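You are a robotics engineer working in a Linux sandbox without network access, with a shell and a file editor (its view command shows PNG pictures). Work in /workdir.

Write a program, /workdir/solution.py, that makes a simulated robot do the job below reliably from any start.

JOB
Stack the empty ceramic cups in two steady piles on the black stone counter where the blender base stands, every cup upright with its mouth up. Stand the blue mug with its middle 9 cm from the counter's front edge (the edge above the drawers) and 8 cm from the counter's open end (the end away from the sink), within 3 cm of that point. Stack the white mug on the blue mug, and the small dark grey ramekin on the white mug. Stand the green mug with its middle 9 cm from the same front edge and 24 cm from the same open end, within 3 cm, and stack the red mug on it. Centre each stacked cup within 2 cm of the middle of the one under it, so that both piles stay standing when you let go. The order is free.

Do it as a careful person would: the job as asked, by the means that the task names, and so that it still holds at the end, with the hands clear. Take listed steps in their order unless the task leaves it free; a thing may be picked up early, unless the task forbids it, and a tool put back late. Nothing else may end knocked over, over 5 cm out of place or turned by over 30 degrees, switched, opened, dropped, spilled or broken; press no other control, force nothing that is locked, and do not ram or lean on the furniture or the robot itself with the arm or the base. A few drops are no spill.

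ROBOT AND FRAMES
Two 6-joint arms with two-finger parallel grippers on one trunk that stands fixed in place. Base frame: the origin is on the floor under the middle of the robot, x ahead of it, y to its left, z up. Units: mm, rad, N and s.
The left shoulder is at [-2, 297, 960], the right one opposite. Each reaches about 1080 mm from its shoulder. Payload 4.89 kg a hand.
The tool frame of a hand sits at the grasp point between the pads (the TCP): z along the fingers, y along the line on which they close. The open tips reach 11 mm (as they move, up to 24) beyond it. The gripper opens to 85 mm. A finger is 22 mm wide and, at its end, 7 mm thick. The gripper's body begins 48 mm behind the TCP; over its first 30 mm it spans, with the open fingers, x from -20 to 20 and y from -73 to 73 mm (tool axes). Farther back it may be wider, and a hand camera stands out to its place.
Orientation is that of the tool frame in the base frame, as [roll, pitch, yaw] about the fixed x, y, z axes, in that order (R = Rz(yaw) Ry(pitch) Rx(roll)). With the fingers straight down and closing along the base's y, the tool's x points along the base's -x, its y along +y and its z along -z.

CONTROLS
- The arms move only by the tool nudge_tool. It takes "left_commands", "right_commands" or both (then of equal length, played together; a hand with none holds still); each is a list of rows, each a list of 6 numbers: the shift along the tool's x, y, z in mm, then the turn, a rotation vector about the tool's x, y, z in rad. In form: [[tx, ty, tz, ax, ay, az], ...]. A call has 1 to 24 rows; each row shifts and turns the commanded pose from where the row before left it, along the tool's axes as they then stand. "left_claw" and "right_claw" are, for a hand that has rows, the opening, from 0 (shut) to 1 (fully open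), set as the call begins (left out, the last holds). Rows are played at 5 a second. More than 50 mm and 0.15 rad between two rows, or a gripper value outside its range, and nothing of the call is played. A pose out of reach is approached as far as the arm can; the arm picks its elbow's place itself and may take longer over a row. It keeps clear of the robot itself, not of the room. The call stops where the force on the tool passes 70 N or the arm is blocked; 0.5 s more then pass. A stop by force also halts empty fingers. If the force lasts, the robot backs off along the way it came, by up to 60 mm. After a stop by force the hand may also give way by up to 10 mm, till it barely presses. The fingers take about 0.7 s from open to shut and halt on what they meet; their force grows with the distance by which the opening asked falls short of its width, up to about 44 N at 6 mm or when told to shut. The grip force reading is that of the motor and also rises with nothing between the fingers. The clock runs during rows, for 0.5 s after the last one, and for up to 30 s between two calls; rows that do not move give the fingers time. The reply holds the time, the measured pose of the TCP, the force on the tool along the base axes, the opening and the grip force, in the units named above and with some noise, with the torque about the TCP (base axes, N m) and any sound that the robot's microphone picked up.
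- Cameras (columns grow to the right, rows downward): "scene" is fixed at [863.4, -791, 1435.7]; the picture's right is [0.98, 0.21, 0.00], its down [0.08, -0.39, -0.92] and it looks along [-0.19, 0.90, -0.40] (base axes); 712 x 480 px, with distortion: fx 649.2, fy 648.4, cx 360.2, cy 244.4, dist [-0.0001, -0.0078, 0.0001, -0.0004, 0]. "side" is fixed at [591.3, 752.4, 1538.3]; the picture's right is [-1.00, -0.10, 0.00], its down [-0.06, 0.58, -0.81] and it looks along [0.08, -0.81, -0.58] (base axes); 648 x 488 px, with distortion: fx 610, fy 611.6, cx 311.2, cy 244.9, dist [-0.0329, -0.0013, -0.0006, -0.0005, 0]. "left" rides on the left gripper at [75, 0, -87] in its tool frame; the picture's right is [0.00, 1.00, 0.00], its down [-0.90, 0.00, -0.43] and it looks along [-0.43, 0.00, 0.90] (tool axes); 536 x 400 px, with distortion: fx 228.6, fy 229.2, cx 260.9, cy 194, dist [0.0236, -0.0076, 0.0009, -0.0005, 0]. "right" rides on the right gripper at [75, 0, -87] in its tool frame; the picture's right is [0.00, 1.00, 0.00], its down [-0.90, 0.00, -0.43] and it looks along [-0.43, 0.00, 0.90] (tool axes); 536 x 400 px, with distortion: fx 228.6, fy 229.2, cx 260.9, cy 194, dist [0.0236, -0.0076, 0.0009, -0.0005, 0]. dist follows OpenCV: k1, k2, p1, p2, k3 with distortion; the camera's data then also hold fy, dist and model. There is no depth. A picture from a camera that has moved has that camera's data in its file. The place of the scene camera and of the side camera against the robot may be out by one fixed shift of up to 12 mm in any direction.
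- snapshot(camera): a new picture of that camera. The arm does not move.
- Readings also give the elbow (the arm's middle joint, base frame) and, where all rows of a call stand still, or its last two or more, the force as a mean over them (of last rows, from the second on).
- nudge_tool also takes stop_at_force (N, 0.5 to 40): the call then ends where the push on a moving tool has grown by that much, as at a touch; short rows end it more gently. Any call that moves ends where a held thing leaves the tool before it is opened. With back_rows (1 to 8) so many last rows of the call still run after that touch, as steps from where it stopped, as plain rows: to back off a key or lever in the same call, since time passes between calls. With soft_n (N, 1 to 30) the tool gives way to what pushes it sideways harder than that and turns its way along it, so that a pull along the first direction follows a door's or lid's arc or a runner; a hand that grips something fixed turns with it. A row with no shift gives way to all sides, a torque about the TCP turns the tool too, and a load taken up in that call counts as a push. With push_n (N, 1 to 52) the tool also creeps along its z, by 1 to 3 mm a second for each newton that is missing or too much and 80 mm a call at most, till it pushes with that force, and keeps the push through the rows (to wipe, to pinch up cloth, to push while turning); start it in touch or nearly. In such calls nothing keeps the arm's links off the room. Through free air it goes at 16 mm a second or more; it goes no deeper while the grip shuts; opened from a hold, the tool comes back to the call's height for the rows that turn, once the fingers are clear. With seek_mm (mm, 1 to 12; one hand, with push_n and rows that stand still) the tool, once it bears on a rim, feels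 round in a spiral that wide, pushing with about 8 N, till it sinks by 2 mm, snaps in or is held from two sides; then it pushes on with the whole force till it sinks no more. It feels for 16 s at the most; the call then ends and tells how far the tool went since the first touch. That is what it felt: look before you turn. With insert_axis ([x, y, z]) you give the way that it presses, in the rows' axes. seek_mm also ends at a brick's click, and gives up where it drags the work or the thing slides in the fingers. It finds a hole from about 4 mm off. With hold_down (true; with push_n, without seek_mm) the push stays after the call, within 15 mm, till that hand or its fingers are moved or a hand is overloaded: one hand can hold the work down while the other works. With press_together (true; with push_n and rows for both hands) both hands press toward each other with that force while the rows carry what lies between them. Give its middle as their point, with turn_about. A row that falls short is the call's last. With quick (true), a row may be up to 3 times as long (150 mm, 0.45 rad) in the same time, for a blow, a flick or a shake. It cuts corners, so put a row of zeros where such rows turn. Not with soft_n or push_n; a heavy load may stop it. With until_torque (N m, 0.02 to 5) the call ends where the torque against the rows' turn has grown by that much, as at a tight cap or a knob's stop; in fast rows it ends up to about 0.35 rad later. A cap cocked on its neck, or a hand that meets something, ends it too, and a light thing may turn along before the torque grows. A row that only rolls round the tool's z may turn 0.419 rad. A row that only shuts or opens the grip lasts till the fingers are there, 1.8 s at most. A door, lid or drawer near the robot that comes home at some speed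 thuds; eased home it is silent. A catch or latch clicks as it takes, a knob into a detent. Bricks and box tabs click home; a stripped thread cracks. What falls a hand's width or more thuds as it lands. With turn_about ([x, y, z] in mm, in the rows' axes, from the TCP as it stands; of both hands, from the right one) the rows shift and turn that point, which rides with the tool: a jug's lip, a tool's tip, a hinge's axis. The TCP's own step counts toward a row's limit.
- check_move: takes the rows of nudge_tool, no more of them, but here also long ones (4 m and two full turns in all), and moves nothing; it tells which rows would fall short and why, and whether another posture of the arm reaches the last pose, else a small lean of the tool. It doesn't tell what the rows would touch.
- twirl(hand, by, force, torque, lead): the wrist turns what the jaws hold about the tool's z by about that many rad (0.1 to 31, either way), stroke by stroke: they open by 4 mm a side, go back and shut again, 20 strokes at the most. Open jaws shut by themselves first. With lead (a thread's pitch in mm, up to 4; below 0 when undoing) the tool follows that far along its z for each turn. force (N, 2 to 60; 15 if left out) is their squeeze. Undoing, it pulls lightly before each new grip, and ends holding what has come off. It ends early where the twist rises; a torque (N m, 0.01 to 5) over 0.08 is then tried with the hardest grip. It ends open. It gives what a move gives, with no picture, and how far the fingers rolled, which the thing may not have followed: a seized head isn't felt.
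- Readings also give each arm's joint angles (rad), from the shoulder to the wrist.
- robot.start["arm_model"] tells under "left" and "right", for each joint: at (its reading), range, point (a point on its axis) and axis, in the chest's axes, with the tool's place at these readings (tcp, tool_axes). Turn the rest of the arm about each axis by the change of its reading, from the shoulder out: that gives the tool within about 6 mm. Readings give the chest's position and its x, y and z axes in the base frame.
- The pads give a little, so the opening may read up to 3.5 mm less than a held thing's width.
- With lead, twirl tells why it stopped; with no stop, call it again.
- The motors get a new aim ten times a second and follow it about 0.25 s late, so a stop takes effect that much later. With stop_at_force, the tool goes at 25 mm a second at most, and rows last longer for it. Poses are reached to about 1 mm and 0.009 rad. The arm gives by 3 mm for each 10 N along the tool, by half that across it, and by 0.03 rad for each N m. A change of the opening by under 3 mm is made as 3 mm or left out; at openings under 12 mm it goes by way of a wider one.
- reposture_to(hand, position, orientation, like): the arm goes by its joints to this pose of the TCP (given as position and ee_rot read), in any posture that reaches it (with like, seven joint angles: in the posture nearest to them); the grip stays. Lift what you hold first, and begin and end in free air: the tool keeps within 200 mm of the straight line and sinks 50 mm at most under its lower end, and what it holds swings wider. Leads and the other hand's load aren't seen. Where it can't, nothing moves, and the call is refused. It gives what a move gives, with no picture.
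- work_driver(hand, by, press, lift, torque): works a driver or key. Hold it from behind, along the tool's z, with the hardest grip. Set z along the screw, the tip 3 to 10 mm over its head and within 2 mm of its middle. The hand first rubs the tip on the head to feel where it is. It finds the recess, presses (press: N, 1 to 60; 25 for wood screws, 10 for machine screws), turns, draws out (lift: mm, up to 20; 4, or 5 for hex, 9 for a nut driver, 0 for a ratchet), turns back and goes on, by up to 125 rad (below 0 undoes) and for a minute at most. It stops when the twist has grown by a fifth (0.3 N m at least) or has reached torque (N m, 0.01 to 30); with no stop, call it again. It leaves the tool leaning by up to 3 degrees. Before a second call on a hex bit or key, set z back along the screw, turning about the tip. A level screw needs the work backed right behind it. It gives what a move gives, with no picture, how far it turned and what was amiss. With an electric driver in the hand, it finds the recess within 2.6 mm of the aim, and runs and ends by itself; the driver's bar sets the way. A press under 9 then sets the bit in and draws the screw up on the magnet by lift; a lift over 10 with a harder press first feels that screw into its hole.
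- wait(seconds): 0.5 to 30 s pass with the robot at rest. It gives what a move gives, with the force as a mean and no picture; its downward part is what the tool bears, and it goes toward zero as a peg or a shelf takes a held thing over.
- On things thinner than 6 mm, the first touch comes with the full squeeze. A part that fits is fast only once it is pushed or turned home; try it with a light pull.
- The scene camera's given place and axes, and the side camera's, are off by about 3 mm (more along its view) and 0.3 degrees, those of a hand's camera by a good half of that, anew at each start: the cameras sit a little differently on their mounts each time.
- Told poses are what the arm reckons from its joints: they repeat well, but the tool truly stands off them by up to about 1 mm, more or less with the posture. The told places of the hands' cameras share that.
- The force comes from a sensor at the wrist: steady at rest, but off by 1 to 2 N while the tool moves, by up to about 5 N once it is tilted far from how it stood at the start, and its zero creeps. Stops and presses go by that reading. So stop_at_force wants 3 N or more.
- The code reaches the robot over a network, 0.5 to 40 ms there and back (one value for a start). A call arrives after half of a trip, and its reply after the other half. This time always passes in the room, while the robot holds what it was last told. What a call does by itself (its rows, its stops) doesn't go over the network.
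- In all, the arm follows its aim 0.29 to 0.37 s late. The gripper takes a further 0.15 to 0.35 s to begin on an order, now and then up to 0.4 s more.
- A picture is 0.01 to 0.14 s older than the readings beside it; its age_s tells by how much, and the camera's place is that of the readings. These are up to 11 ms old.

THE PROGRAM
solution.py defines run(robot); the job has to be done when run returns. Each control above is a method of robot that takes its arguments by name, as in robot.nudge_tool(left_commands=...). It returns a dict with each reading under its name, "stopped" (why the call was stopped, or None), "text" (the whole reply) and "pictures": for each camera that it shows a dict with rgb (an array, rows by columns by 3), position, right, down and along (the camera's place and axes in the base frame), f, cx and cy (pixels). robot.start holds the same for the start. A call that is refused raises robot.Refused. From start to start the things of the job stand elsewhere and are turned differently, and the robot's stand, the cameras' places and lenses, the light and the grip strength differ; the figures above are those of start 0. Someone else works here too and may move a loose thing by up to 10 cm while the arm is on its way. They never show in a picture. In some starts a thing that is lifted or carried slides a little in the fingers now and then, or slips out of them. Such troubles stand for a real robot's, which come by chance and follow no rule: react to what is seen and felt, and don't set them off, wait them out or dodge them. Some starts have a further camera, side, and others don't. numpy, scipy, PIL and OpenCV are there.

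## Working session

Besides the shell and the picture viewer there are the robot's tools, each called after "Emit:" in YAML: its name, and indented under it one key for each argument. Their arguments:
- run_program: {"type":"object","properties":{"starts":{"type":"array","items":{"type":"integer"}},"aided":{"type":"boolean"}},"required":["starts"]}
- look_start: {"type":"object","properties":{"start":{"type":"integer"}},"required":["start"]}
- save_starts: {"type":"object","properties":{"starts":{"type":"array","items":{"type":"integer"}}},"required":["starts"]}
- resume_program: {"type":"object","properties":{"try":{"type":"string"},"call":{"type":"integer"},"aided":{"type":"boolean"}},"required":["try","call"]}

Start 0 reads:
time_s: 0.0
left_position: [371.4, 113.1, 1258.3]
left_ee_rot: [3.141, 0.0, 3.141]
left_force: [0.0, 0.0, 0.0]
left_torque: [0.0, 0.0, 0.0]
left_opening: 85.2
left_grasp_force: 0.0
left_joint angles: [0.466, -0.134, 0.0, 1.396, 1.262, 1.571, 0.466]
left_elbow: [5.9, 439.0, 1381.1]
right_position: [430.5, -199.5, 1256.2]
right_ee_rot: [3.138, -0.002, -3.14]
right_force: [0.0, 0.0, 0.0]
right_torque: [0.0, 0.0, 0.0]
right_opening: 85.2
right_grasp_force: 0.1
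right_joint angles: [0.22, -0.152, 0.0, 1.415, 1.264, 1.567, 0.218]
right_elbow: [-4.1, -427.2, 1379.8]
chest position: [-0.1, -0.1, 960.1]
chest axes: [[1.0, 0.0004, 0.0], [-0.0004, 1.0, 0.0], [0.0, 0.0, 1.0]]
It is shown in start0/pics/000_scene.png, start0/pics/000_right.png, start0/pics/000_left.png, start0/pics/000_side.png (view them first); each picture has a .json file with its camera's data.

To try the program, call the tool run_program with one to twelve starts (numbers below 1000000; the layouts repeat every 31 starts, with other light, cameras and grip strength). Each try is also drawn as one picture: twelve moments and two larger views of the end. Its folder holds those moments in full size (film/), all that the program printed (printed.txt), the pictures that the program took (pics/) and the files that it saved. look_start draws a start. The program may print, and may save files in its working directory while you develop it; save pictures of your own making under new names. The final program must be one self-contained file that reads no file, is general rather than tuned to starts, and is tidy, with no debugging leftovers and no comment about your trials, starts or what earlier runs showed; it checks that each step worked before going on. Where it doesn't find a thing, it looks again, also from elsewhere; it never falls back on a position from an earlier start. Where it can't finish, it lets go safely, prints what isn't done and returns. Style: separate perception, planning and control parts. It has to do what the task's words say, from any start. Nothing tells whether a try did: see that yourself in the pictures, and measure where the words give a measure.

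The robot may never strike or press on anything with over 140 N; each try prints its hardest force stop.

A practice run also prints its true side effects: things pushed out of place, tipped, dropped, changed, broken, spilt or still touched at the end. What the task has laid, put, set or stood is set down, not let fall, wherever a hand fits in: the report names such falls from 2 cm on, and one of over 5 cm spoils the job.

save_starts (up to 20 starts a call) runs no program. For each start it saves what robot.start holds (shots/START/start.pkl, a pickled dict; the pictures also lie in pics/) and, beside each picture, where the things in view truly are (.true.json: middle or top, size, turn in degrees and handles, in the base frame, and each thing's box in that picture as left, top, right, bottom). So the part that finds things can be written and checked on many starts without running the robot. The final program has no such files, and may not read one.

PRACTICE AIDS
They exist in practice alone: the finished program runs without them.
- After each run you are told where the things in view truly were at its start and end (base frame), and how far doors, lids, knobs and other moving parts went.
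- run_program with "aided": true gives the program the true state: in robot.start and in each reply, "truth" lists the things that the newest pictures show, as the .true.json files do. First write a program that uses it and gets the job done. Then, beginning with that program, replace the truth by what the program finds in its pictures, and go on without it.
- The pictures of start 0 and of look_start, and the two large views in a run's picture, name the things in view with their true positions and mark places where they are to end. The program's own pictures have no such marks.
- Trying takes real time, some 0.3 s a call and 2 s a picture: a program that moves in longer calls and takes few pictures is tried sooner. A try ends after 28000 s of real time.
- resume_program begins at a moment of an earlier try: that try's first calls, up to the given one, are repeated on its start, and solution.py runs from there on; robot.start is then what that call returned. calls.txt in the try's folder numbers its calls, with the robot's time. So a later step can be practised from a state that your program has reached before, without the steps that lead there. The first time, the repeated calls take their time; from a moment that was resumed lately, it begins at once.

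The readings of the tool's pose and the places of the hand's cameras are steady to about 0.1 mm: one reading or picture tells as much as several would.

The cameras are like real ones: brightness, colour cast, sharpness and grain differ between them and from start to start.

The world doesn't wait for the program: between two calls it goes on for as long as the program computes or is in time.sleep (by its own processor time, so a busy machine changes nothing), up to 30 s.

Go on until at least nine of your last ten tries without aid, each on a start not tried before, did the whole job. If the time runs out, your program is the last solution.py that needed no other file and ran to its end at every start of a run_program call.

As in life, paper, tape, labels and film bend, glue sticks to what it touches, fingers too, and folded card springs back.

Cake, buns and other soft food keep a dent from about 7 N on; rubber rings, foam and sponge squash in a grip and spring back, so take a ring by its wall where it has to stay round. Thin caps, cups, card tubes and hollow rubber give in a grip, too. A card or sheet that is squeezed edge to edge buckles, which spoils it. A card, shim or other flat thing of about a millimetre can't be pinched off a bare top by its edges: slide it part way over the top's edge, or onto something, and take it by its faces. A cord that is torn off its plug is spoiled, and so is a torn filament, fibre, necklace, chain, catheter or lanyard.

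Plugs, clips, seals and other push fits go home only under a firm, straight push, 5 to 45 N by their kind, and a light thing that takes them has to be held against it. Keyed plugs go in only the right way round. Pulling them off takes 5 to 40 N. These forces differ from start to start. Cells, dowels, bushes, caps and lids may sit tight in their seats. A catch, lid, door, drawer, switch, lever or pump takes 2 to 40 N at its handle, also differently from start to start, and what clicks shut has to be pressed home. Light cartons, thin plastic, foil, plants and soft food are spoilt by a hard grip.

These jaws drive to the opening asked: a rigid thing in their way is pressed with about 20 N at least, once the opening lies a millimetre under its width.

```bash
cd /workdir; ls -laR . | head -50; cat start0/pics/*.json; nproc; python3 -V; pip list 2>/dev/null
```

```text
.:
total 16
drwxr-xr-x  4 agent agent 4096 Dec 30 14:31 .
drwxr-xr-x 22 root  root  4096 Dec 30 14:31 ..
drwxr-xr-x  2 agent agent 4096 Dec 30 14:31 pics
drwxr-xr-x  3 agent agent 4096 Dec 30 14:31 start0

./pics:
total 8
drwxr-xr-x 2 agent agent 4096 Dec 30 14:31 .
drwxr-xr-x 4 agent agent 4096 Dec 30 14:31 ..

./start0:
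total 12
drwxr-xr-x 3 agent agent 4096 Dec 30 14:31 .
drwxr-xr-x 4 agent agent 4096 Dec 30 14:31 ..
drwxr-xr-x 2 agent agent 4096 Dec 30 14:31 pics

./start0/pics:
total 1460
drwxr-xr-x 2 agent agent   4096 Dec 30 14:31 .
drwxr-xr-x 3 agent agent   4096 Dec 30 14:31 ..
-rw-r--r-- 1 agent agent    268 Jan  1  1970 000_left.json
-rw-r--r-- 1 agent agent 309984 Jan  1  1970 000_left.png
-rw-r--r-- 1 agent agent    272 Jan  1  1970 000_right.json
-rw-r--r-- 1 agent agent 302925 Jan  1  1970 000_right.png
-rw-r--r-- 1 agent agent    276 Jan  1  1970 000_scene.json
-rw-r--r-- 1 agent agent 428180 Jan  1  1970 000_scene.png
-rw-r--r-- 1 agent agent    277 Jan  1  1970 000_side.json
-rw-r--r-- 1 agent agent 423041 Jan  1  1970 000_side.png
{"position": [295.6, 114.1, 1346.5], "right": [0.0003, 1.0, -0.0006], "down": [0.9033, 0.0, 0.429], "along": [0.429, -0.0007, -0.9033], "f": 228.6, "cx": 260.9, "cy": 194.0, "fy": 229.2, "dist": [0.0236, -0.0076, 0.0009, -0.0005, 0], "model": "radial", "age_s": 0.027}{"position": [355.6, -200.3, 1344.3], "right": [-0.0004, 1.0, 0.003], "down": [0.9039, -0.001, 0.4279], "along": [0.4279, 0.0029, -0.9039], "f": 228.6, "cx": 260.9, "cy": 194.0, "fy": 229.2, "dist": [0.0236, -0.0076, 0.0009, -0.0005, 0], "model": "radial", "age_s": 0.028}{"position": [863.4, -791.0, 1435.7], "right": [0.9773, 0.2117, 0.0], "down": [0.0843, -0.3894, -0.9172], "along": [-0.1942, 0.8964, -0.3984], "f": 649.2, "cx": 360.2, "cy": 244.4, "fy": 648.4, "dist": [-0.0001, -0.0078, 0.0001, -0.0004, 0], "model": "radial", "age_s": 0.072}{"position": [591.3, 752.4, 1538.3], "right": [-0.9955, -0.0951, 0.0], "down": [-0.0555, 0.5815, -0.8117], "along": [0.0772, -0.808, -0.5841], "f": 610.0, "cx": 311.2, "cy": 244.9, "fy": 611.6, "dist": [-0.0329, -0.0013, -0.0006, -0.0005, 0],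 "model": "radial", "age_s": 0.112}2
Python 3.13.15
```

View /workdir/start0/pics/000_scene.png

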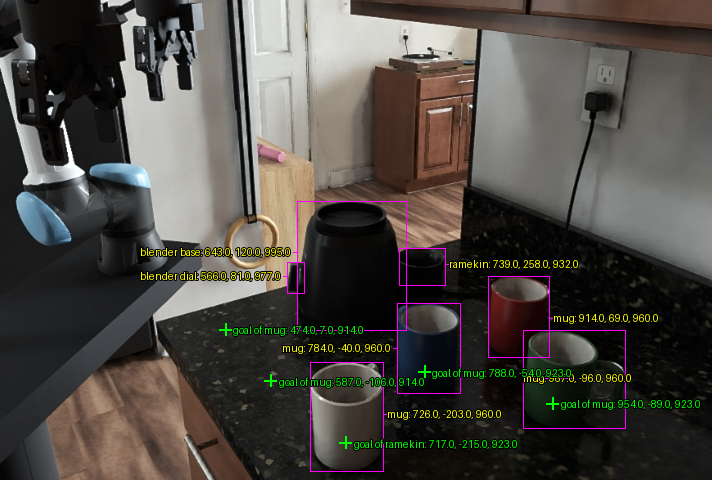

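View /workdir/start0/pics/000_side.png

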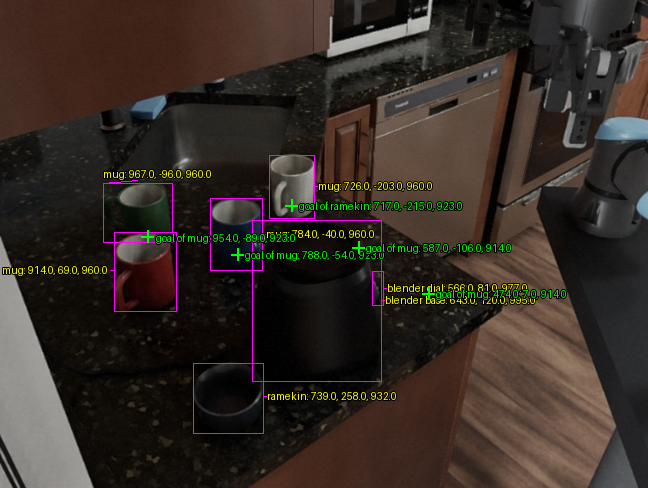

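View /workdir/start0/pics/000_left.png

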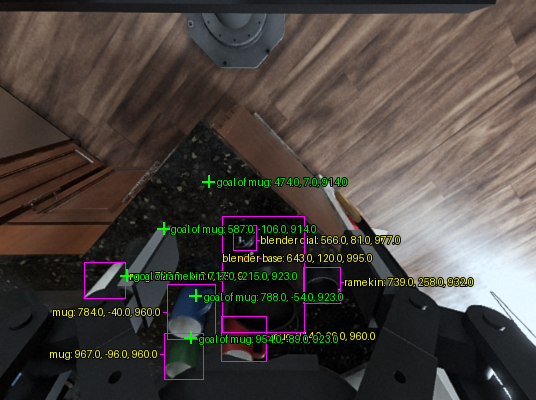

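View /workdir/start0/pics/000_right.png

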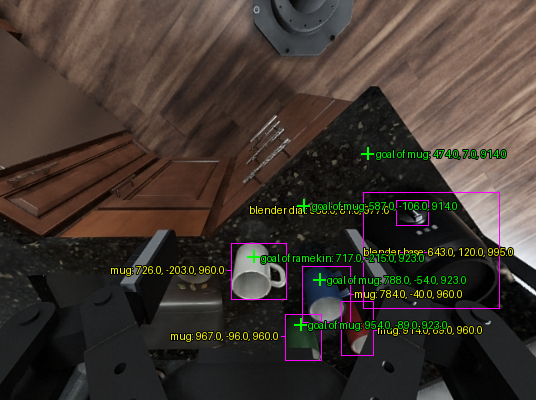

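Emit:
save_starts:
  starts: [0,1,2,3,4,5,6,7,8,9,10,11,12,13,14,15,16,17,18,19]

```text
shots/0: start.pkl, pics/000_scene.true.json, pics/000_right.true.json, pics/000_left.true.json, pics/000_side.true.json
shots/1: start.pkl, pics/000_scene.true.json, pics/000_right.true.json, pics/000_left.true.json, pics/000_side.true.json
shots/2: start.pkl, pics/000_scene.true.json, pics/000_right.true.json, pics/000_left.true.json, pics/000_side.true.json
shots/3: start.pkl, pics/000_scene.true.json, pics/000_right.true.json, pics/000_left.true.json, pics/000_side.true.json
shots/4: start.pkl, pics/000_scene.true.json, pics/000_right.true.json, pics/000_left.true.json, pics/000_side.true.json
shots/5: start.pkl, pics/000_scene.true.json, pics/000_right.true.json, pics/000_left.true.json, pics/000_side.true.json
shots/6: start.pkl, pics/000_scene.true.json, pics/000_right.true.json, pics/000_left.true.json, pics/000_side.true.json
shots/7: start.pkl, pics/000_scene.true.json, pics/000_right.true.json, pics/000_left.true.json, pics/000_side.true.json
shots/8: start.pkl, pics/000_scene.true.json, pics/000_right.true.json, pics/000_left.true.json, pics/000_side.true.json
shots/9: start.pkl, pics/000_scene.true.json, pics/000_right.true.json, pics/000_left.true.json, pics/000_side.true.json
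shots/10: start.pkl, pics/000_scene.true.json, pics/000_right.true.json, pics/000_left.true.json, pics/000_side.true.json
shots/11: start.pkl, pics/000_scene.true.json, pics/000_right.true.json, pics/000_left.true.json, pics/000_side.true.json
shots/12: start.pkl, pics/000_scene.true.json, pics/000_right.true.json, pics/000_left.true.json, pics/000_side.true.json
shots/13: start.pkl, pics/000_scene.true.json, pics/000_right.true.json, pics/000_left.true.json, pics/000_side.true.json
shots/14: start.pkl, pics/000_scene.true.json, pics/000_right.true.json, pics/000_left.true.json, pics/000_side.true.json
shots/15: start.pkl, pics/000_scene.true.json, pics/000_right.true.json, pics/000_left.true.json, pics/000_side.true.json
shots/16: start.pkl, pics/000_scene.true.json, pics/000_right.true.json, pics/000_left.true.json, pics/000_side.true.json
shots/17: start.pkl, pics/000_scene.true.json, pics/000_right.true.json, pics/000_left.true.json, pics/000_side.true.json
shots/18: start.pkl, pics/000_scene.true.json, pics/000_right.true.json, pics/000_left.true.json, pics/000_side.true.json
shots/19: start.pkl, pics/000_scene.true.json, pics/000_right.true.json, pics/000_left.true.json, pics/000_side.true.json
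```

```bash
cd /workdir; ls -R shots | head -40; python3 -c "
import numpy, scipy, cv2, PIL; print(numpy.__version__, scipy.__version__, cv2.__version__, PIL.__version__)
import matplotlib"; free -g
```

```text
shots:
0
1
10
11
12
13
14
15
16
17
18
19
2
3
4
5
6
7
8
9

shots/0:
pics
start.pkl

shots/0/pics:
000_left.json
000_left.png
000_left.true.json
000_right.json
000_right.png
000_right.true.json
000_scene.json
000_scene.png
000_scene.true.json
000_side.json
000_side.png
000_side.true.json

2.3.5 1.16.1 4.12.0 12.3.0
               total        used        free      shared  buff/cache   available
Mem:               3           0           3           0           0           3
Swap:              0           0           0Traceback (most recent call last):
  File "<string>", line 3, in <module>
    import matplotlib
ModuleNotFoundError: No module named 'matplotlib'
```

```bash
cd /workdir; cat shots/0/pics/000_scene.true.json; echo; python3 -c "
import pickle
s=pickle.load(open('shots/0/start.pkl','rb'))
for k,v in s.items():
    if k=='pictures':
        for c,p in v.items(): print(c,{a:(b if a!='rgb' else b.shape) for a,b in p.items()})
    else: print(k,v)
"
```

```text
{"time_s": 0.0, "things": [{"name": "mug", "centre": [784.0, -40.0, 960.0], "size": [83.0, 110.0, 92.0], "yaw": -171.0, "tilt": 0, "foot_top_z": [914.0, 1006.0], "handles": [[744.0, 0.0, 966.0]], "box": [397, 303, 460, 393]}, {"name": "left counter", "top": [721.0, 43.0, 914.0], "size": [420.0, 520.0], "yaw": -45.0}, {"name": "mug", "centre": [726.0, -203.0, 960.0], "size": [83.0, 110.0, 92.0], "yaw": 135.0, "tilt": 0, "foot_top_z": [914.0, 1006.0], "handles": [[735.0, -147.0, 966.0]], "box": [310, 362, 383, 471]}, {"name": "ramekin", "centre": [739.0, 258.0, 932.0], "size": [86.0, 84.0, 35.0], "yaw":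 -42.0, "tilt": 0, "foot_top_z": [914.0, 949.0], "box": [399, 248, 445, 285]}, {"name": "mug", "centre": [967.0, -96.0, 960.0], "size": [83.0, 110.0, 92.0], "yaw": 57.0, "tilt": 0, "foot_top_z": [914.0, 1006.0], "handles": [[1024.0, -94.0, 966.0]], "box": [523, 330, 625, 428]}, {"name": "mug", "centre": [914.0, 69.0, 960.0], "size": [83.0, 110.0, 92.0], "yaw": 135.0, "tilt": 0, "foot_top_z": [914.0, 1006.0], "handles": [[923.0, 125.0, 966.0]], "box": [488, 276, 549, 357]}, {"name": "blender dial", "centre": [566.0, 81.0, 977.0], "handles": [[560.0, 78.0, 978.0]], "moves": "turns", "axis": [0.88, 0.45, -0.16], "pivot": [573.0, 85.0, 976.0], "now": 0.0, "shut_open": [0.0, 100.0], "box": [287, 262, 304, 293]}, {"name": "blender base", "centre": [643.0, 120.0, 995.0], "size": [170.0, 170.0, 162.0], "yaw": -63.0, "tilt": 0, "foot_top_z": [914.0, 1076.0], "box": [297, 201, 406, 330]}]}
stopped None
text time_s: 0.0
left_position: [371.4, 113.1, 1258.3]
left_ee_rot: [3.141, 0.0, 3.141]
left_force: [0.0, 0.0, 0.0]
left_torque: [0.0, 0.0, 0.0]
left_opening: 85.2
left_grasp_force: 0.0
left_joint angles: [0.466, -0.134, 0.0, 1.396, 1.262, 1.571, 0.466]
left_elbow: [5.9, 439.0, 1381.1]
right_position: [430.5, -199.5, 1256.2]
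right_ee_rot: [3.138, -0.002, -3.14]
right_force: [0.0, 0.0, 0.0]
right_torque: [0.0, 0.0, 0.0]
right_opening: 85.2
right_grasp_force: 0.1
right_joint angles: [0.22, -0.152, 0.0, 1.415, 1.264, 1.567, 0.218]
right_elbow: [-4.1, -427.2, 1379.8]
chest position: [-0.1, -0.1, 960.1]
chest axes: [[1.0, 0.0004, 0.0], [-0.0004, 1.0, 0.0], [0.0, 0.0, 1.0]]
time_s 0.0
left_position [371.4, 113.1, 1258.3]
left_ee_rot [3.141, 0.0, 3.141]
left_force [0.0, 0.0, 0.0]
left_torque [0.0, 0.0, 0.0]
left_opening 85.2
left_grasp_force 0.0
left_joint angles [0.466, -0.134, 0.0, 1.396, 1.262, 1.571, 0.466]
left_elbow [5.9, 439.0, 1381.1]
right_position [430.5, -199.5, 1256.2]
right_ee_rot [3.138, -0.002, -3.14]
right_force [0.0, 0.0, 0.0]
right_torque [0.0, 0.0, 0.0]
right_opening 85.2
right_grasp_force 0.1
right_joint angles [0.22, -0.152, 0.0, 1.415, 1.264, 1.567, 0.218]
right_elbow [-4.1, -427.2, 1379.8]
chest position [-0.1, -0.1, 960.1]
chest axes [[1.0, 0.0004, 0.0], [-0.0004, 1.0, 0.0], [0.0, 0.0, 1.0]]
scene {'position': array([ 863.4, -791. , 1435.7]), 'right': array([0.9773, 0.2117, 0.    ]), 'down': array([ 0.0843, -0.3894, -0.9172]), 'along': array([-0.1942,  0.8964, -0.3984]), 'f': 649.2, 'cx': 360.2, 'cy': 244.4, 'fy': 648.4, 'dist': array([-0.0001, -0.0078,  0.0001, -0.0004,  0.    ]), 'model': 'radial', 'age_s': 0.072, 'rgb': (480, 712, 3)}
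right {'position': array([ 355.6, -200.3, 1344.3]), 'right': array([-4.e-04,  1.e+00,  3.e-03]), 'down': array([ 0.9039, -0.001 ,  0.4279]), 'along': array([ 0.4279,  0.0029, -0.9039]), 'f': 228.6, 'cx': 260.9, 'cy': 194.0, 'fy': 229.2, 'dist': array([ 0.0236, -0.0076,  0.0009, -0.0005,  0.    ]), 'model': 'radial', 'age_s': 0.028, 'rgb': (400, 536, 3)}
left {'position': array([ 295.6,  114.1, 1346.5]), 'right': array([ 3.e-04,  1.e+00, -6.e-04]), 'down': array([0.9033, 0.    , 0.429 ]), 'along': array([ 4.290e-01, -7.000e-04, -9.033e-01]), 'f': 228.6, 'cx': 260.9, 'cy': 194.0, 'fy': 229.2, 'dist': array([ 0.0236, -0.0076,  0.0009, -0.0005,  0.    ]), 'model': 'radial', 'age_s': 0.027, 'rgb': (400, 536, 3)}
side {'position': array([ 591.3,  752.4, 1538.3]), 'right': array([-0.9955, -0.0951,  0.    ]), 'down': array([-0.0555,  0.5815, -0.8117]), 'along': array([ 0.0772, -0.808 , -0.5841]), 'f': 610.0, 'cx': 311.2, 'cy': 244.9, 'fy': 611.6, 'dist': array([-0.0329, -0.0013, -0.0006, -0.0005,  0.    ]), 'model': 'radial', 'age_s': 0.112, 'rgb': (488, 648, 3)}
arm_model {'left': {'at': [0.46635, -0.13491, 0.0, 1.39644, 1.26187, 1.57045, 0.46653], 'range': [[-2.96706, 2.96706], [-1.65806, 1.95477], [0.0, 0.0], [0.03491, 2.86234], [-1.15192, 4.76475], [-2.96706, 2.96706], [-3.05433, 3.05433]], 'point': [[60.0, 420.0, 0.0], [-2.1, 296.7, 0.0], [-2.1, 296.7, 0.0], [5.8, 439.4, 421.1], [339.3, 271.5, 540.4], [282.2, 158.1, 540.4], [371.6, 113.1, 440.5]], 'axis': [[0.0, 0.0, -1.0], [0.4497, 0.8932, 0.0], [0.0, 0.0, 0.0], [0.4497, 0.8932, 0.0], [-0.4497, -0.8932, 0.0], [0.8932, -0.4497, 0.0004], [-0.0001, 0.0005, 1.0]], 'slides': [False, False, False, False, False, False, False], 'tcp': [371.6, 113.0, 298.4], 'tool_axes': [[-1.0, 0.0, -0.0001], [0.0, 1.0, -0.0005], [0.0001, -0.0005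, -1.0]]}, 'right': {'at': [0.21921, -0.15149, 0.0, 1.41564, 1.26397, 1.56731, 0.21817], 'range': [[-2.96706, 2.96706], [-1.65806, 1.95477], [0.0, 0.0], [0.03491, 2.86234], [-1.15192, 4.76475], [-2.96706, 2.96706], [-3.05433, 3.05433]], 'point': [[60.0, -420.0, 0.0], [30.0, -285.3, 0.0], [30.0, -285.3, 0.0], [-4.1, -427.1, 420.1], [360.6, -345.9, 538.5], [333.0, -221.9, 538.5], [430.5, -199.8, 438.5]], 'axis': [[0.0, 0.0, 1.0], [-0.2174, 0.9761, 0.0], [0.0, 0.0, 0.0], [-0.2174, 0.9761, 0.0], [0.2174, -0.9761, 0.0], [-0.9761, -0.2174, 0.0002], [-0.0009, 0.0033, -1.0]], 'slides': [False, False, False, False, False, False, False], 'tcp': [430.4, -199.4, 296.4], 'tool_axes': [[-1.0, -0.001, 0.0009], [-0.001, 1.0, 0.0033], [-0.0009, 0.0033, -1.0]]}}
```

```bash
cd /workdir; mkdir -p v; python3 -c "
import pickle,cv2,numpy as np
for cam in ['scene','right']:
  for b in range(2):
    ims=[]
    for i in range(b*9,b*9+9):
        s=pickle.load(open(f'shots/{i}/start.pkl','rb'))
        im=cv2.resize(s['pictures'][cam]['rgb'][:,:,::-1],(600,420));cv2.putText(im,str(i),(10,30),0,1,(0,255,255),2);ims.append(im)
    cv2.imwrite(f'v/{cam}{b}.png',np.vstack([np.hstack(ims[r*3:r*3+3]) for r in range(3)]))
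"
```

```text
(no output)
```

View /workdir/v/scene0.png

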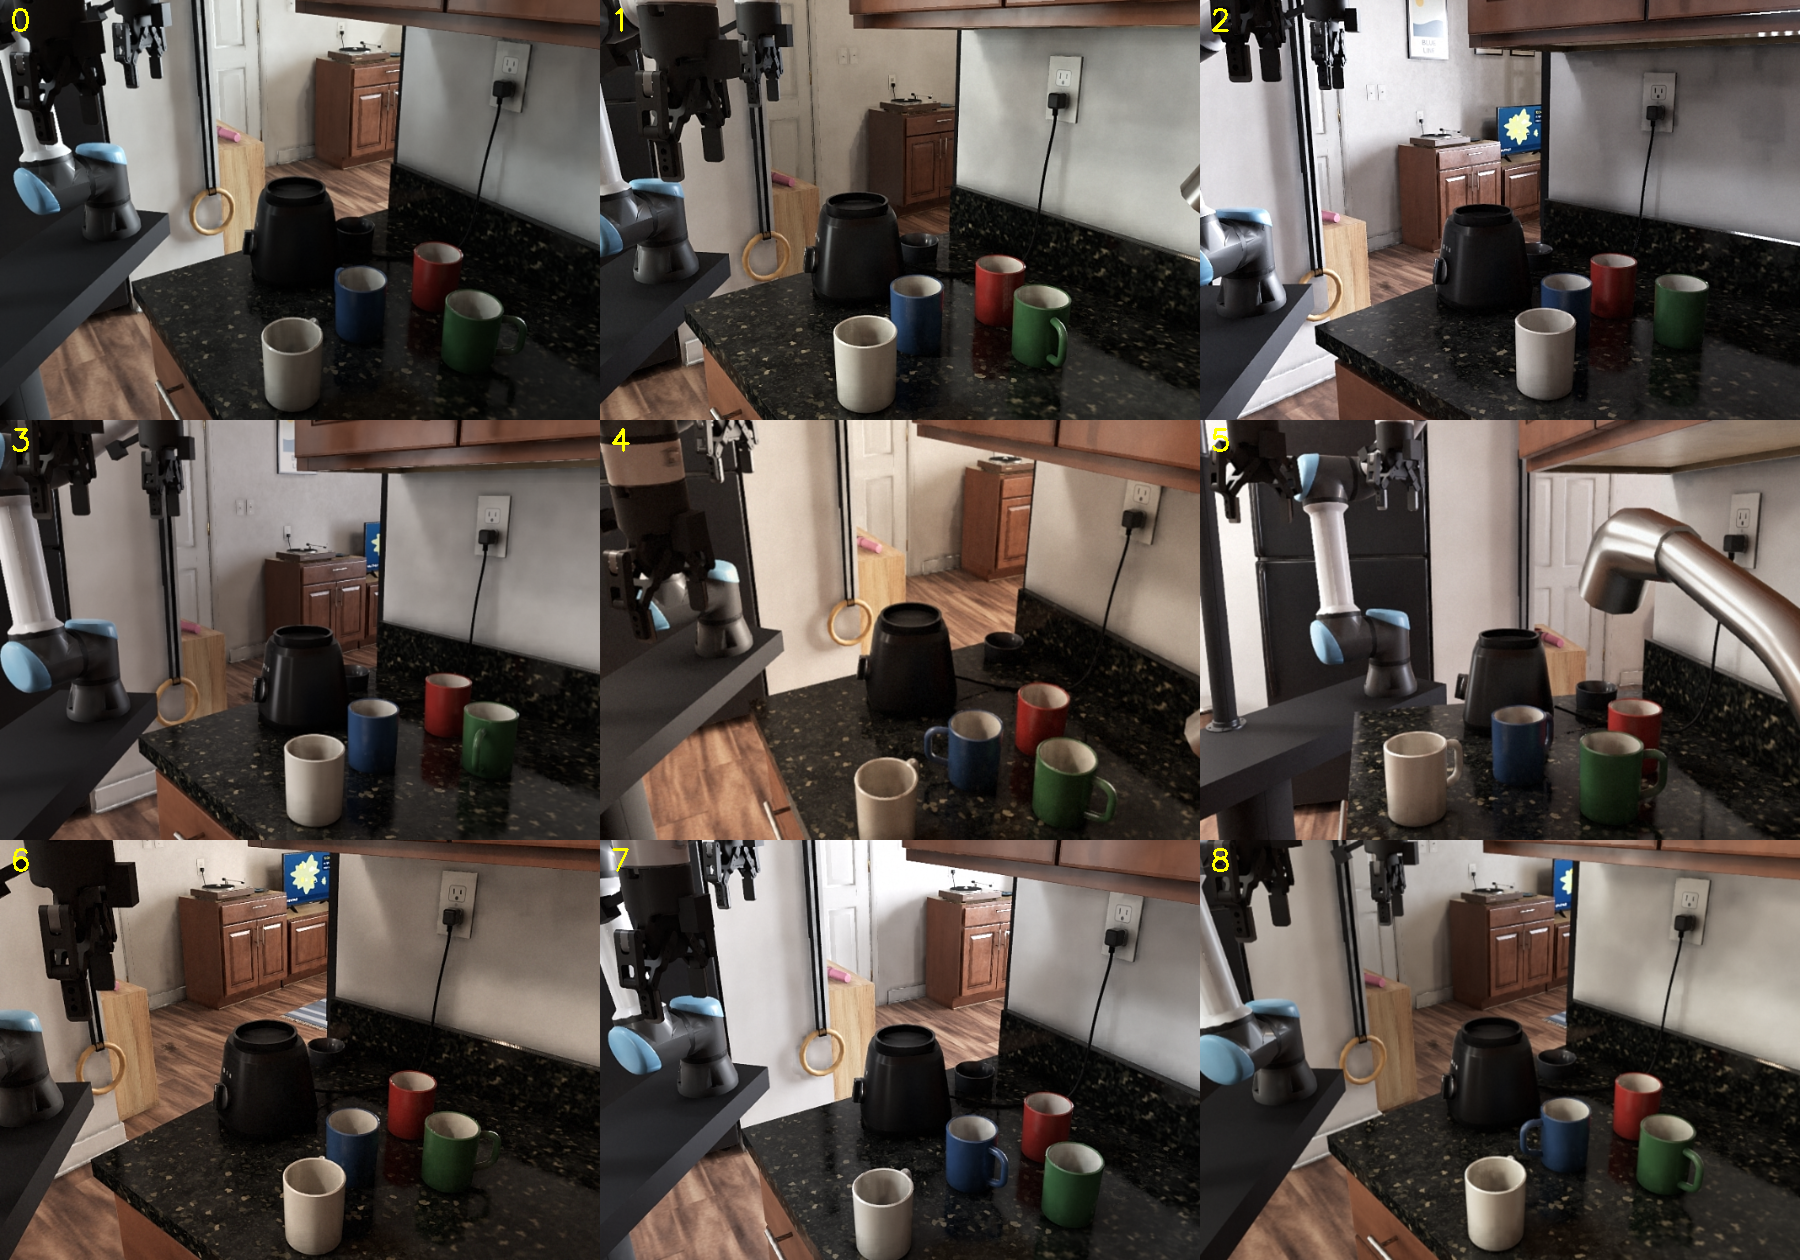

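View /workdir/v/right0.png

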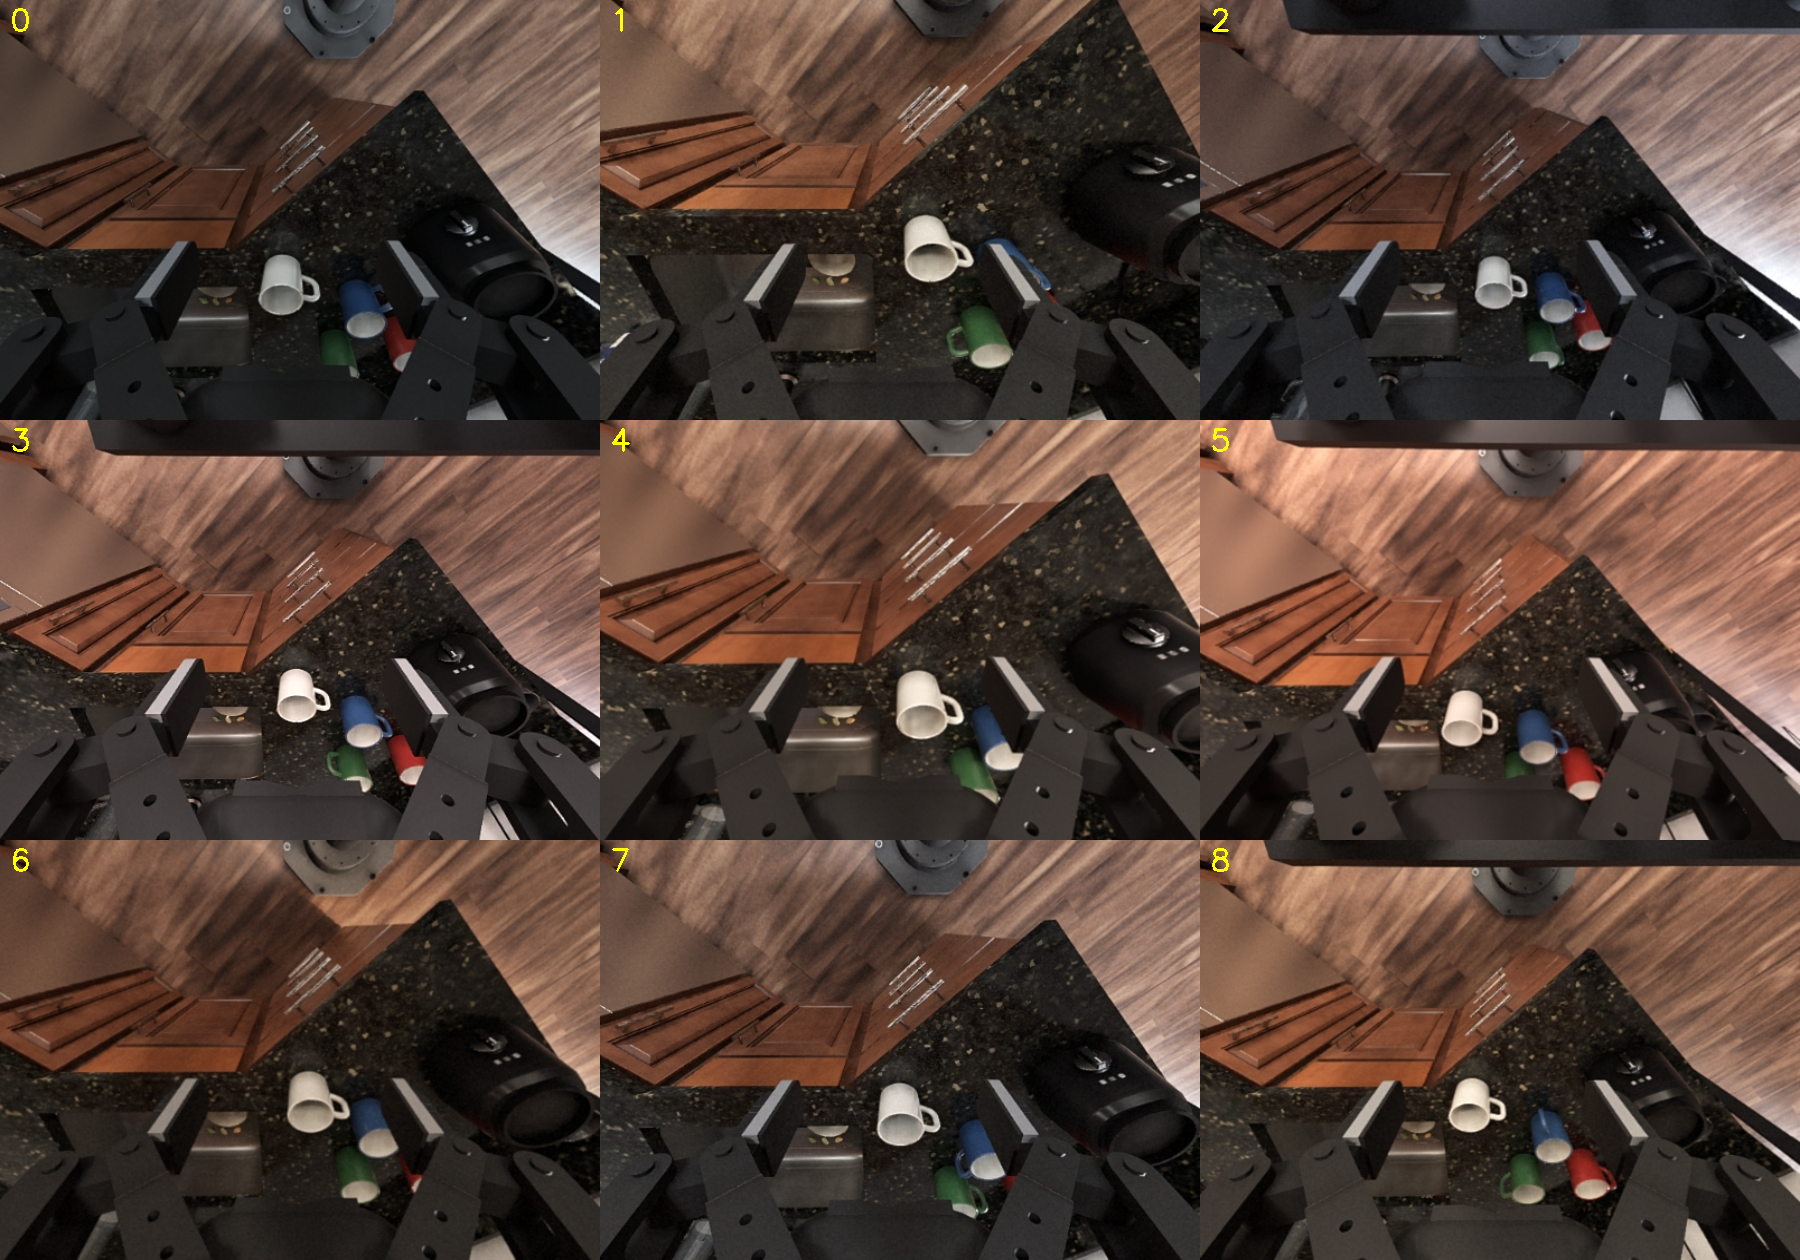

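```bash
cd /workdir; cat > tab.py <<'E'
import json,pickle,glob,sys,numpy as np
for i in sorted(int(p.split('/')[1]) for p in glob.glob('shots/*')):
    T={}
    for f in glob.glob(f'shots/{i}/pics/*.true.json'):
        for t in json.load(open(f))['things']:
            c=t.get('centre',t.get('top'))
            T[(t['name'],tuple(c))]=t
    s=pickle.load(open(f'shots/{i}/start.pkl','rb'))
    print(i,s['left_position'],s['right_position'],list(s['pictures']),s['pictures']['right']['f'],s['pictures']['left']['f'],s['pictures']['right']['rgb'].shape)
    print('    ',' | '.join(f"{k[0][:9]} {int(k[1][0])},{int(k[1][1])},{int(k[1][2])} y{t.get('yaw')}" for k,t in sorted(T.items()) if 'dial' not in k[0]))
    if i<3: print('    ',[(k[0],t.get('size')) for k,t in sorted(T.items())])
E
python3 tab.py
```

```text
0 [371.4, 113.1, 1258.3] [430.5, -199.5, 1256.2] ['scene', 'right', 'left', 'side'] 228.6 228.6 (400, 536, 3)
     blender b 643,120,995 y-63.0 | left coun 721,43,914 y-45.0 | mug 726,-203,960 y135.0 | mug 784,-40,960 y-171.0 | mug 914,69,960 y135.0 | mug 967,-96,960 y57.0 | ramekin 739,258,932 y-42.0
     [('blender base', [170.0, 170.0, 162.0]), ('blender dial', None), ('left counter', [420.0, 520.0]), ('mug', [83.0, 110.0, 92.0]), ('mug', [83.0, 110.0, 92.0]), ('mug', [83.0, 110.0, 92.0]), ('mug', [83.0, 110.0, 92.0]), ('ramekin', [86.0, 84.0, 35.0])]
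1 [439.0, 179.3, 1245.8] [513.2, -224.4, 1224.2] ['scene', 'right', 'left', 'side'] 228.6 228.6 (400, 536, 3)
     blender b 608,156,995 y-63.0 | left coun 686,78,914 y-45.0 | mug 694,-153,960 y135.0 | mug 745,-16,960 y135.0 | mug 871,82,960 y135.0 | mug 915,-53,960 y-11.0 | ramekin 703,318,932 y-113.0
     [('blender base', [170.0, 170.0, 162.0]), ('blender dial', None), ('left counter', [420.0, 520.0]), ('mug', [83.0, 110.0, 92.0]), ('mug', [83.0, 110.0, 92.0]), ('mug', [83.0, 110.0, 92.0]), ('mug', [83.0, 110.0, 92.0]), ('ramekin', [86.0, 84.0, 35.0])]
2 [344.9, 179.0, 1297.7] [347.7, -171.0, 1313.1] ['scene', 'right', 'left', 'side'] 228.6 228.6 (400, 536, 3)
     blender b 608,156,995 y-63.0 | left coun 686,78,914 y-45.0 | mug 694,-153,960 y135.0 | mug 745,-16,960 y135.0 | mug 844,82,960 y135.0 | mug 927,-35,960 y113.0 | ramekin 722,331,932 y-175.0
     [('blender base', [170.0, 170.0, 162.0]), ('blender dial', None), ('left counter', [420.0, 520.0]), ('mug', [83.0, 110.0, 92.0]), ('mug', [83.0, 110.0, 92.0]), ('mug', [83.0, 110.0, 92.0]), ('mug', [83.0, 110.0, 92.0]), ('ramekin', [86.0, 84.0, 35.0])]
3 [367.5, 123.8, 1290.2] [343.8, -180.4, 1305.2] ['scene', 'right', 'left', 'side'] 228.6 228.6 (400, 536, 3)
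     blender b 608,156,995 y-63.0 | left coun 686,78,914 y-45.0 | mug 663,-160,960 y135.0 | mug 745,-16,960 y135.0 | mug 882,123,960 y135.0 | mug 903,-36,960 y-58.0 | ramekin 697,330,932 y-113.0
4 [371.1, 114.3, 1309.5] [509.2, -235.0, 1208.8] ['scene', 'right', 'left', 'side'] 228.6 228.6 (400, 536, 3)
     left coun 757,78,914 y-45.0 | mug 763,-178,960 y135.0 | mug 825,-37,960 y-111.0 | mug 937,81,960 y135.0 | mug 980,-84,960 y33.0 | ramekin 824,368,932 y16.0
5 [357.3, 151.2, 1303.3] [351.6, -163.6, 1281.3] ['scene', 'right', 'left', 'side'] 228.6 228.6 (400, 536, 3)
     blender b 643,120,995 y-63.0 | left coun 721,42,914 y-45.0 | mug 719,-210,960 y135.0 | mug 780,-52,960 y135.0 | mug 914,68,960 y135.0 | mug 937,-86,960 y95.0 | ramekin 747,298,932 y-163.0
6 [365.3, 129.3, 1297.5] [436.1, -186.1, 1254.1] ['scene', 'right', 'left', 'side'] 228.6 228.6 (400, 536, 3)
     blender b 608,156,995 y-63.0 | left coun 686,78,914 y-45.0 | mug 675,-144,960 y135.0 | mug 745,-16,960 y135.0 | mug 867,105,960 y135.0 | mug 894,-56,960 y56.0 | ramekin 743,388,932 y152.0
7 [341.8, 184.0, 1303.2] [445.0, -162.6, 1239.7] ['scene', 'right', 'left', 'side'] 228.6 228.6 (400, 536, 3)
     blender b 643,191,995 y-63.0 | left coun 721,113,914 y-45.0 | mug 702,-134,960 y135.0 | mug 797,9,960 y22.0 | mug 914,139,960 y135.0 | mug 950,-9,960 y135.0 | ramekin 759,347,932 y122.0
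8 [421.2, 217.8, 1259.5] [362.9, -137.4, 1307.2] ['scene', 'right', 'left', 'side'] 228.6 228.6 (400, 536, 3)
     blender b 608,156,995 y-63.0 | left coun 686,78,914 y-45.0 | mug 651,-171,960 y135.0 | mug 725,-7,960 y-101.0 | mug 879,104,960 y135.0 | mug 892,-68,960 y1.0 | ramekin 735,322,932 y142.0
9 [426.0, 208.8, 1273.4] [417.3, -225.8, 1263.4] ['scene', 'right', 'left', 'side'] 228.6 228.6 (400, 536, 3)
     blender b 679,156,995 y-63.0 | left coun 757,78,914 y-45.0 | mug 749,-142,960 y135.0 | mug 815,-16,960 y135.0 | mug 931,91,960 y135.0 | mug 983,-30,960 y169.0 | ramekin 747,333,932 y-55.0
10 [491.3, 270.3, 1214.7] [350.3, -165.4, 1294.4] ['scene', 'right', 'left', 'side'] 228.6 228.6 (400, 536, 3)
     blender b 643,191,995 y-63.0 | left coun 721,113,914 y-45.0 | mug 685,-135,960 y135.0 | mug 752,5,960 y-18.0 | mug 888,133,960 y135.0 | mug 950,-9,960 y135.0 | ramekin 793,413,932 y50.0
11 [379.5, 79.5, 1244.5] [476.5, -294.1, 1218.1] ['scene', 'right', 'left', 'side'] 228.6 228.6 (400, 536, 3)
     blender b 608,85,995 y-63.0 | left coun 686,7,914 y-45.0 | mug 648,-243,960 y135.0 | mug 744,-69,960 y170.0 | mug 861,31,960 y135.0 | mug 914,-115,960 y135.0 | ramekin 708,258,932 y34.0
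12 [361.6, 140.8, 1301.0] [420.4, -219.2, 1257.5] ['scene', 'right', 'left', 'side'] 228.6 228.6 (400, 536, 3)
     blender b 608,156,995 y-63.0 | left coun 686,78,914 y-45.0 | mug 692,-157,960 y135.0 | mug 745,-50,960 y41.0 | mug 875,113,960 y135.0 | mug 914,-44,960 y135.0 | ramekin 725,359,932 y-141.0
13 [376.9, 89.9, 1272.3] [434.3, -191.0, 1228.7] ['scene', 'right', 'left', 'side'] 228.6 228.6 (400, 536, 3)
     blender b 573,120,995 y-63.0 | left coun 651,43,914 y-45.0 | mug 632,-228,960 y135.0 | mug 714,-95,960 y-38.0 | mug 818,43,960 y135.0 | mug 879,-80,960 y135.0 | ramekin 701,369,932 y146.0
14 [419.5, 221.5, 1285.5] [354.0, -158.3, 1313.6] ['scene', 'right', 'left', 'side'] 228.6 228.6 (400, 536, 3)
     blender b 608,156,995 y-63.0 | left coun 686,78,914 y-45.0 | mug 687,-153,960 y135.0 | mug 747,-19,960 y42.0 | mug 879,104,960 y135.0 | mug 914,-44,960 y135.0 | ramekin 718,329,932 y-48.0
15 [430.0, 197.7, 1240.5] [427.5, -206.7, 1272.3] ['scene', 'right', 'left', 'side'] 228.6 228.6 (400, 536, 3)
     blender b 608,156,995 y-63.0 | left coun 686,78,914 y-45.0 | mug 654,-176,960 y135.0 | mug 745,-16,960 y135.0 | mug 861,85,960 y135.0 | mug 914,-45,960 y135.0 | ramekin 701,360,932 y75.0
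16 [419.5, 222.1, 1263.8] [425.6, -209.0, 1251.9] ['scene', 'right', 'left', 'side'] 228.6 228.6 (400, 536, 3)
     blender b 679,156,995 y-63.0 | left coun 757,78,914 y-45.0 | mug 745,-172,960 y135.0 | mug 794,-28,960 y-20.0 | mug 930,62,960 y135.0 | mug 985,-44,960 y135.0 | ramekin 815,391,932 y18.0
17 [360.3, 144.3, 1276.3] [370.1, -116.9, 1258.1] ['scene', 'right', 'left', 'side'] 228.6 228.6 (400, 536, 3)
     blender b 608,156,995 y-63.0 | left coun 686,78,914 y-45.0 | mug 686,-154,960 y135.0 | mug 745,-16,960 y135.0 | mug 831,87,960 y135.0 | mug 895,-38,960 y-54.0 | ramekin 735,364,932 y-70.0
18 [506.2, 241.5, 1209.6] [355.4, -155.2, 1278.2] ['scene', 'right', 'left', 'side'] 228.6 228.6 (400, 536, 3)
     blender b 573,120,995 y-63.0 | blender b 842,224,1002 yNone | blender b 926,250,1238 y-45.0 | left coun 651,42,914 y-45.0 | mug 655,-199,960 y135.0 | mug 694,-58,960 y-53.0 | mug 844,68,960 y135.0 | mug 861,-70,960 y-36.0 | ramekin 687,311,932 y163.0
19 [363.5, 135.7, 1279.9] [435.9, -186.7, 1257.3] ['scene', 'right', 'left', 'side'] 228.6 228.6 (400, 536, 3)
     blender b 643,191,995 y-63.0 | left coun 721,113,914 y-45.0 | mug 725,-101,960 y135.0 | mug 780,19,960 y135.0 | mug 922,138,960 y135.0 | mug 950,-9,960 y135.0 | ramekin 793,398,932 y168.0
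```

```bash
cd /workdir; cat > dev.py <<'E'
import json,pickle,glob,numpy as np,cv2
U=np.array([1,-1,0])/2**.5; V=np.array([1,1,0])/2**.5
def load(i): return pickle.load(open(f'shots/{i}/start.pkl','rb'))
def truth(i):
    T={}
    for f in glob.glob(f'shots/{i}/pics/*.true.json'):
        for t in json.load(open(f))['things']:
            T[(t['name'],tuple(t.get('centre',t.get('top'))))]=t
    return list(T.values())
def corner(i):
    c=[t for t in truth(i) if t['name']=='left counter'][0]['top']
    return np.array([c[0]-367.4,c[1]-42.6,0])
def K(p): return np.array([[p['f'],0,p['cx']],[0,p['fy'],p['cy']],[0,0,1]])
def Rc(p): return np.array([p['right'],p['down'],p['along']],float)
def ray(p,px):
    n=cv2.undistortPoints(np.array(px,float).reshape(-1,1,2),K(p),np.array(p['dist'],float)).reshape(-1,2)
    d=np.c_[n,np.ones(len(n))]@Rc(p); return d/np.linalg.norm(d,axis=1)[:,None]
def proj(p,X):
    c=(np.atleast_2d(X)-p['position'])@Rc(p).T
    return cv2.projectPoints(c,np.zeros(3),np.zeros(3),K(p),np.array(p['dist'],float))[0].reshape(-1,2)
def gam(im,g=0.55): return (255*(im/255.)**g).astype(np.uint8)
E
python3 -c "
from dev import *
ims=[]
for i in [2,5]:
    p=load(i)['pictures']['scene']; im=gam(p['rgb'][:,:,::-1]).copy(); c=corner(i)
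    im=cv2.resize(im,None,fx=1.3,fy=1.3)
    def line(a,b,col):
        X=np.array([c+U*q[0]+V*q[1]+[0,0,q[2]] for q in np.linspace(a,b,20)]); cv2.polylines(im,[(proj(p,X)*1.3).astype(np.int32)],False,col,1)
    line([0,0,914],[500,0,914],(0,255,0));line([0,0,914],[0,640,914],(0,255,0));line([0,640,914],[500,640,914],(0,255,0))
    line([0,310,1371],[500,310,1371],(255,255,0));line([0,310,1371],[0,640,1371],(255,255,0));line([0,640,1371],[500,640,1371],(255,255,0));line([0,640,914],[0,640,1371],(255,255,0))
    ims.append(im); print(im.shape,p['position'])
h=min(i.shape[0] for i in ims)
cv2.imwrite('v/a.png',np.hstack([i[:h] for i in ims]))
"
```

```text
(624, 926, 3) [ 594.6 -835.1 1313.5]
(624, 926, 3) [1144.9 -723.2 1286.1]
```

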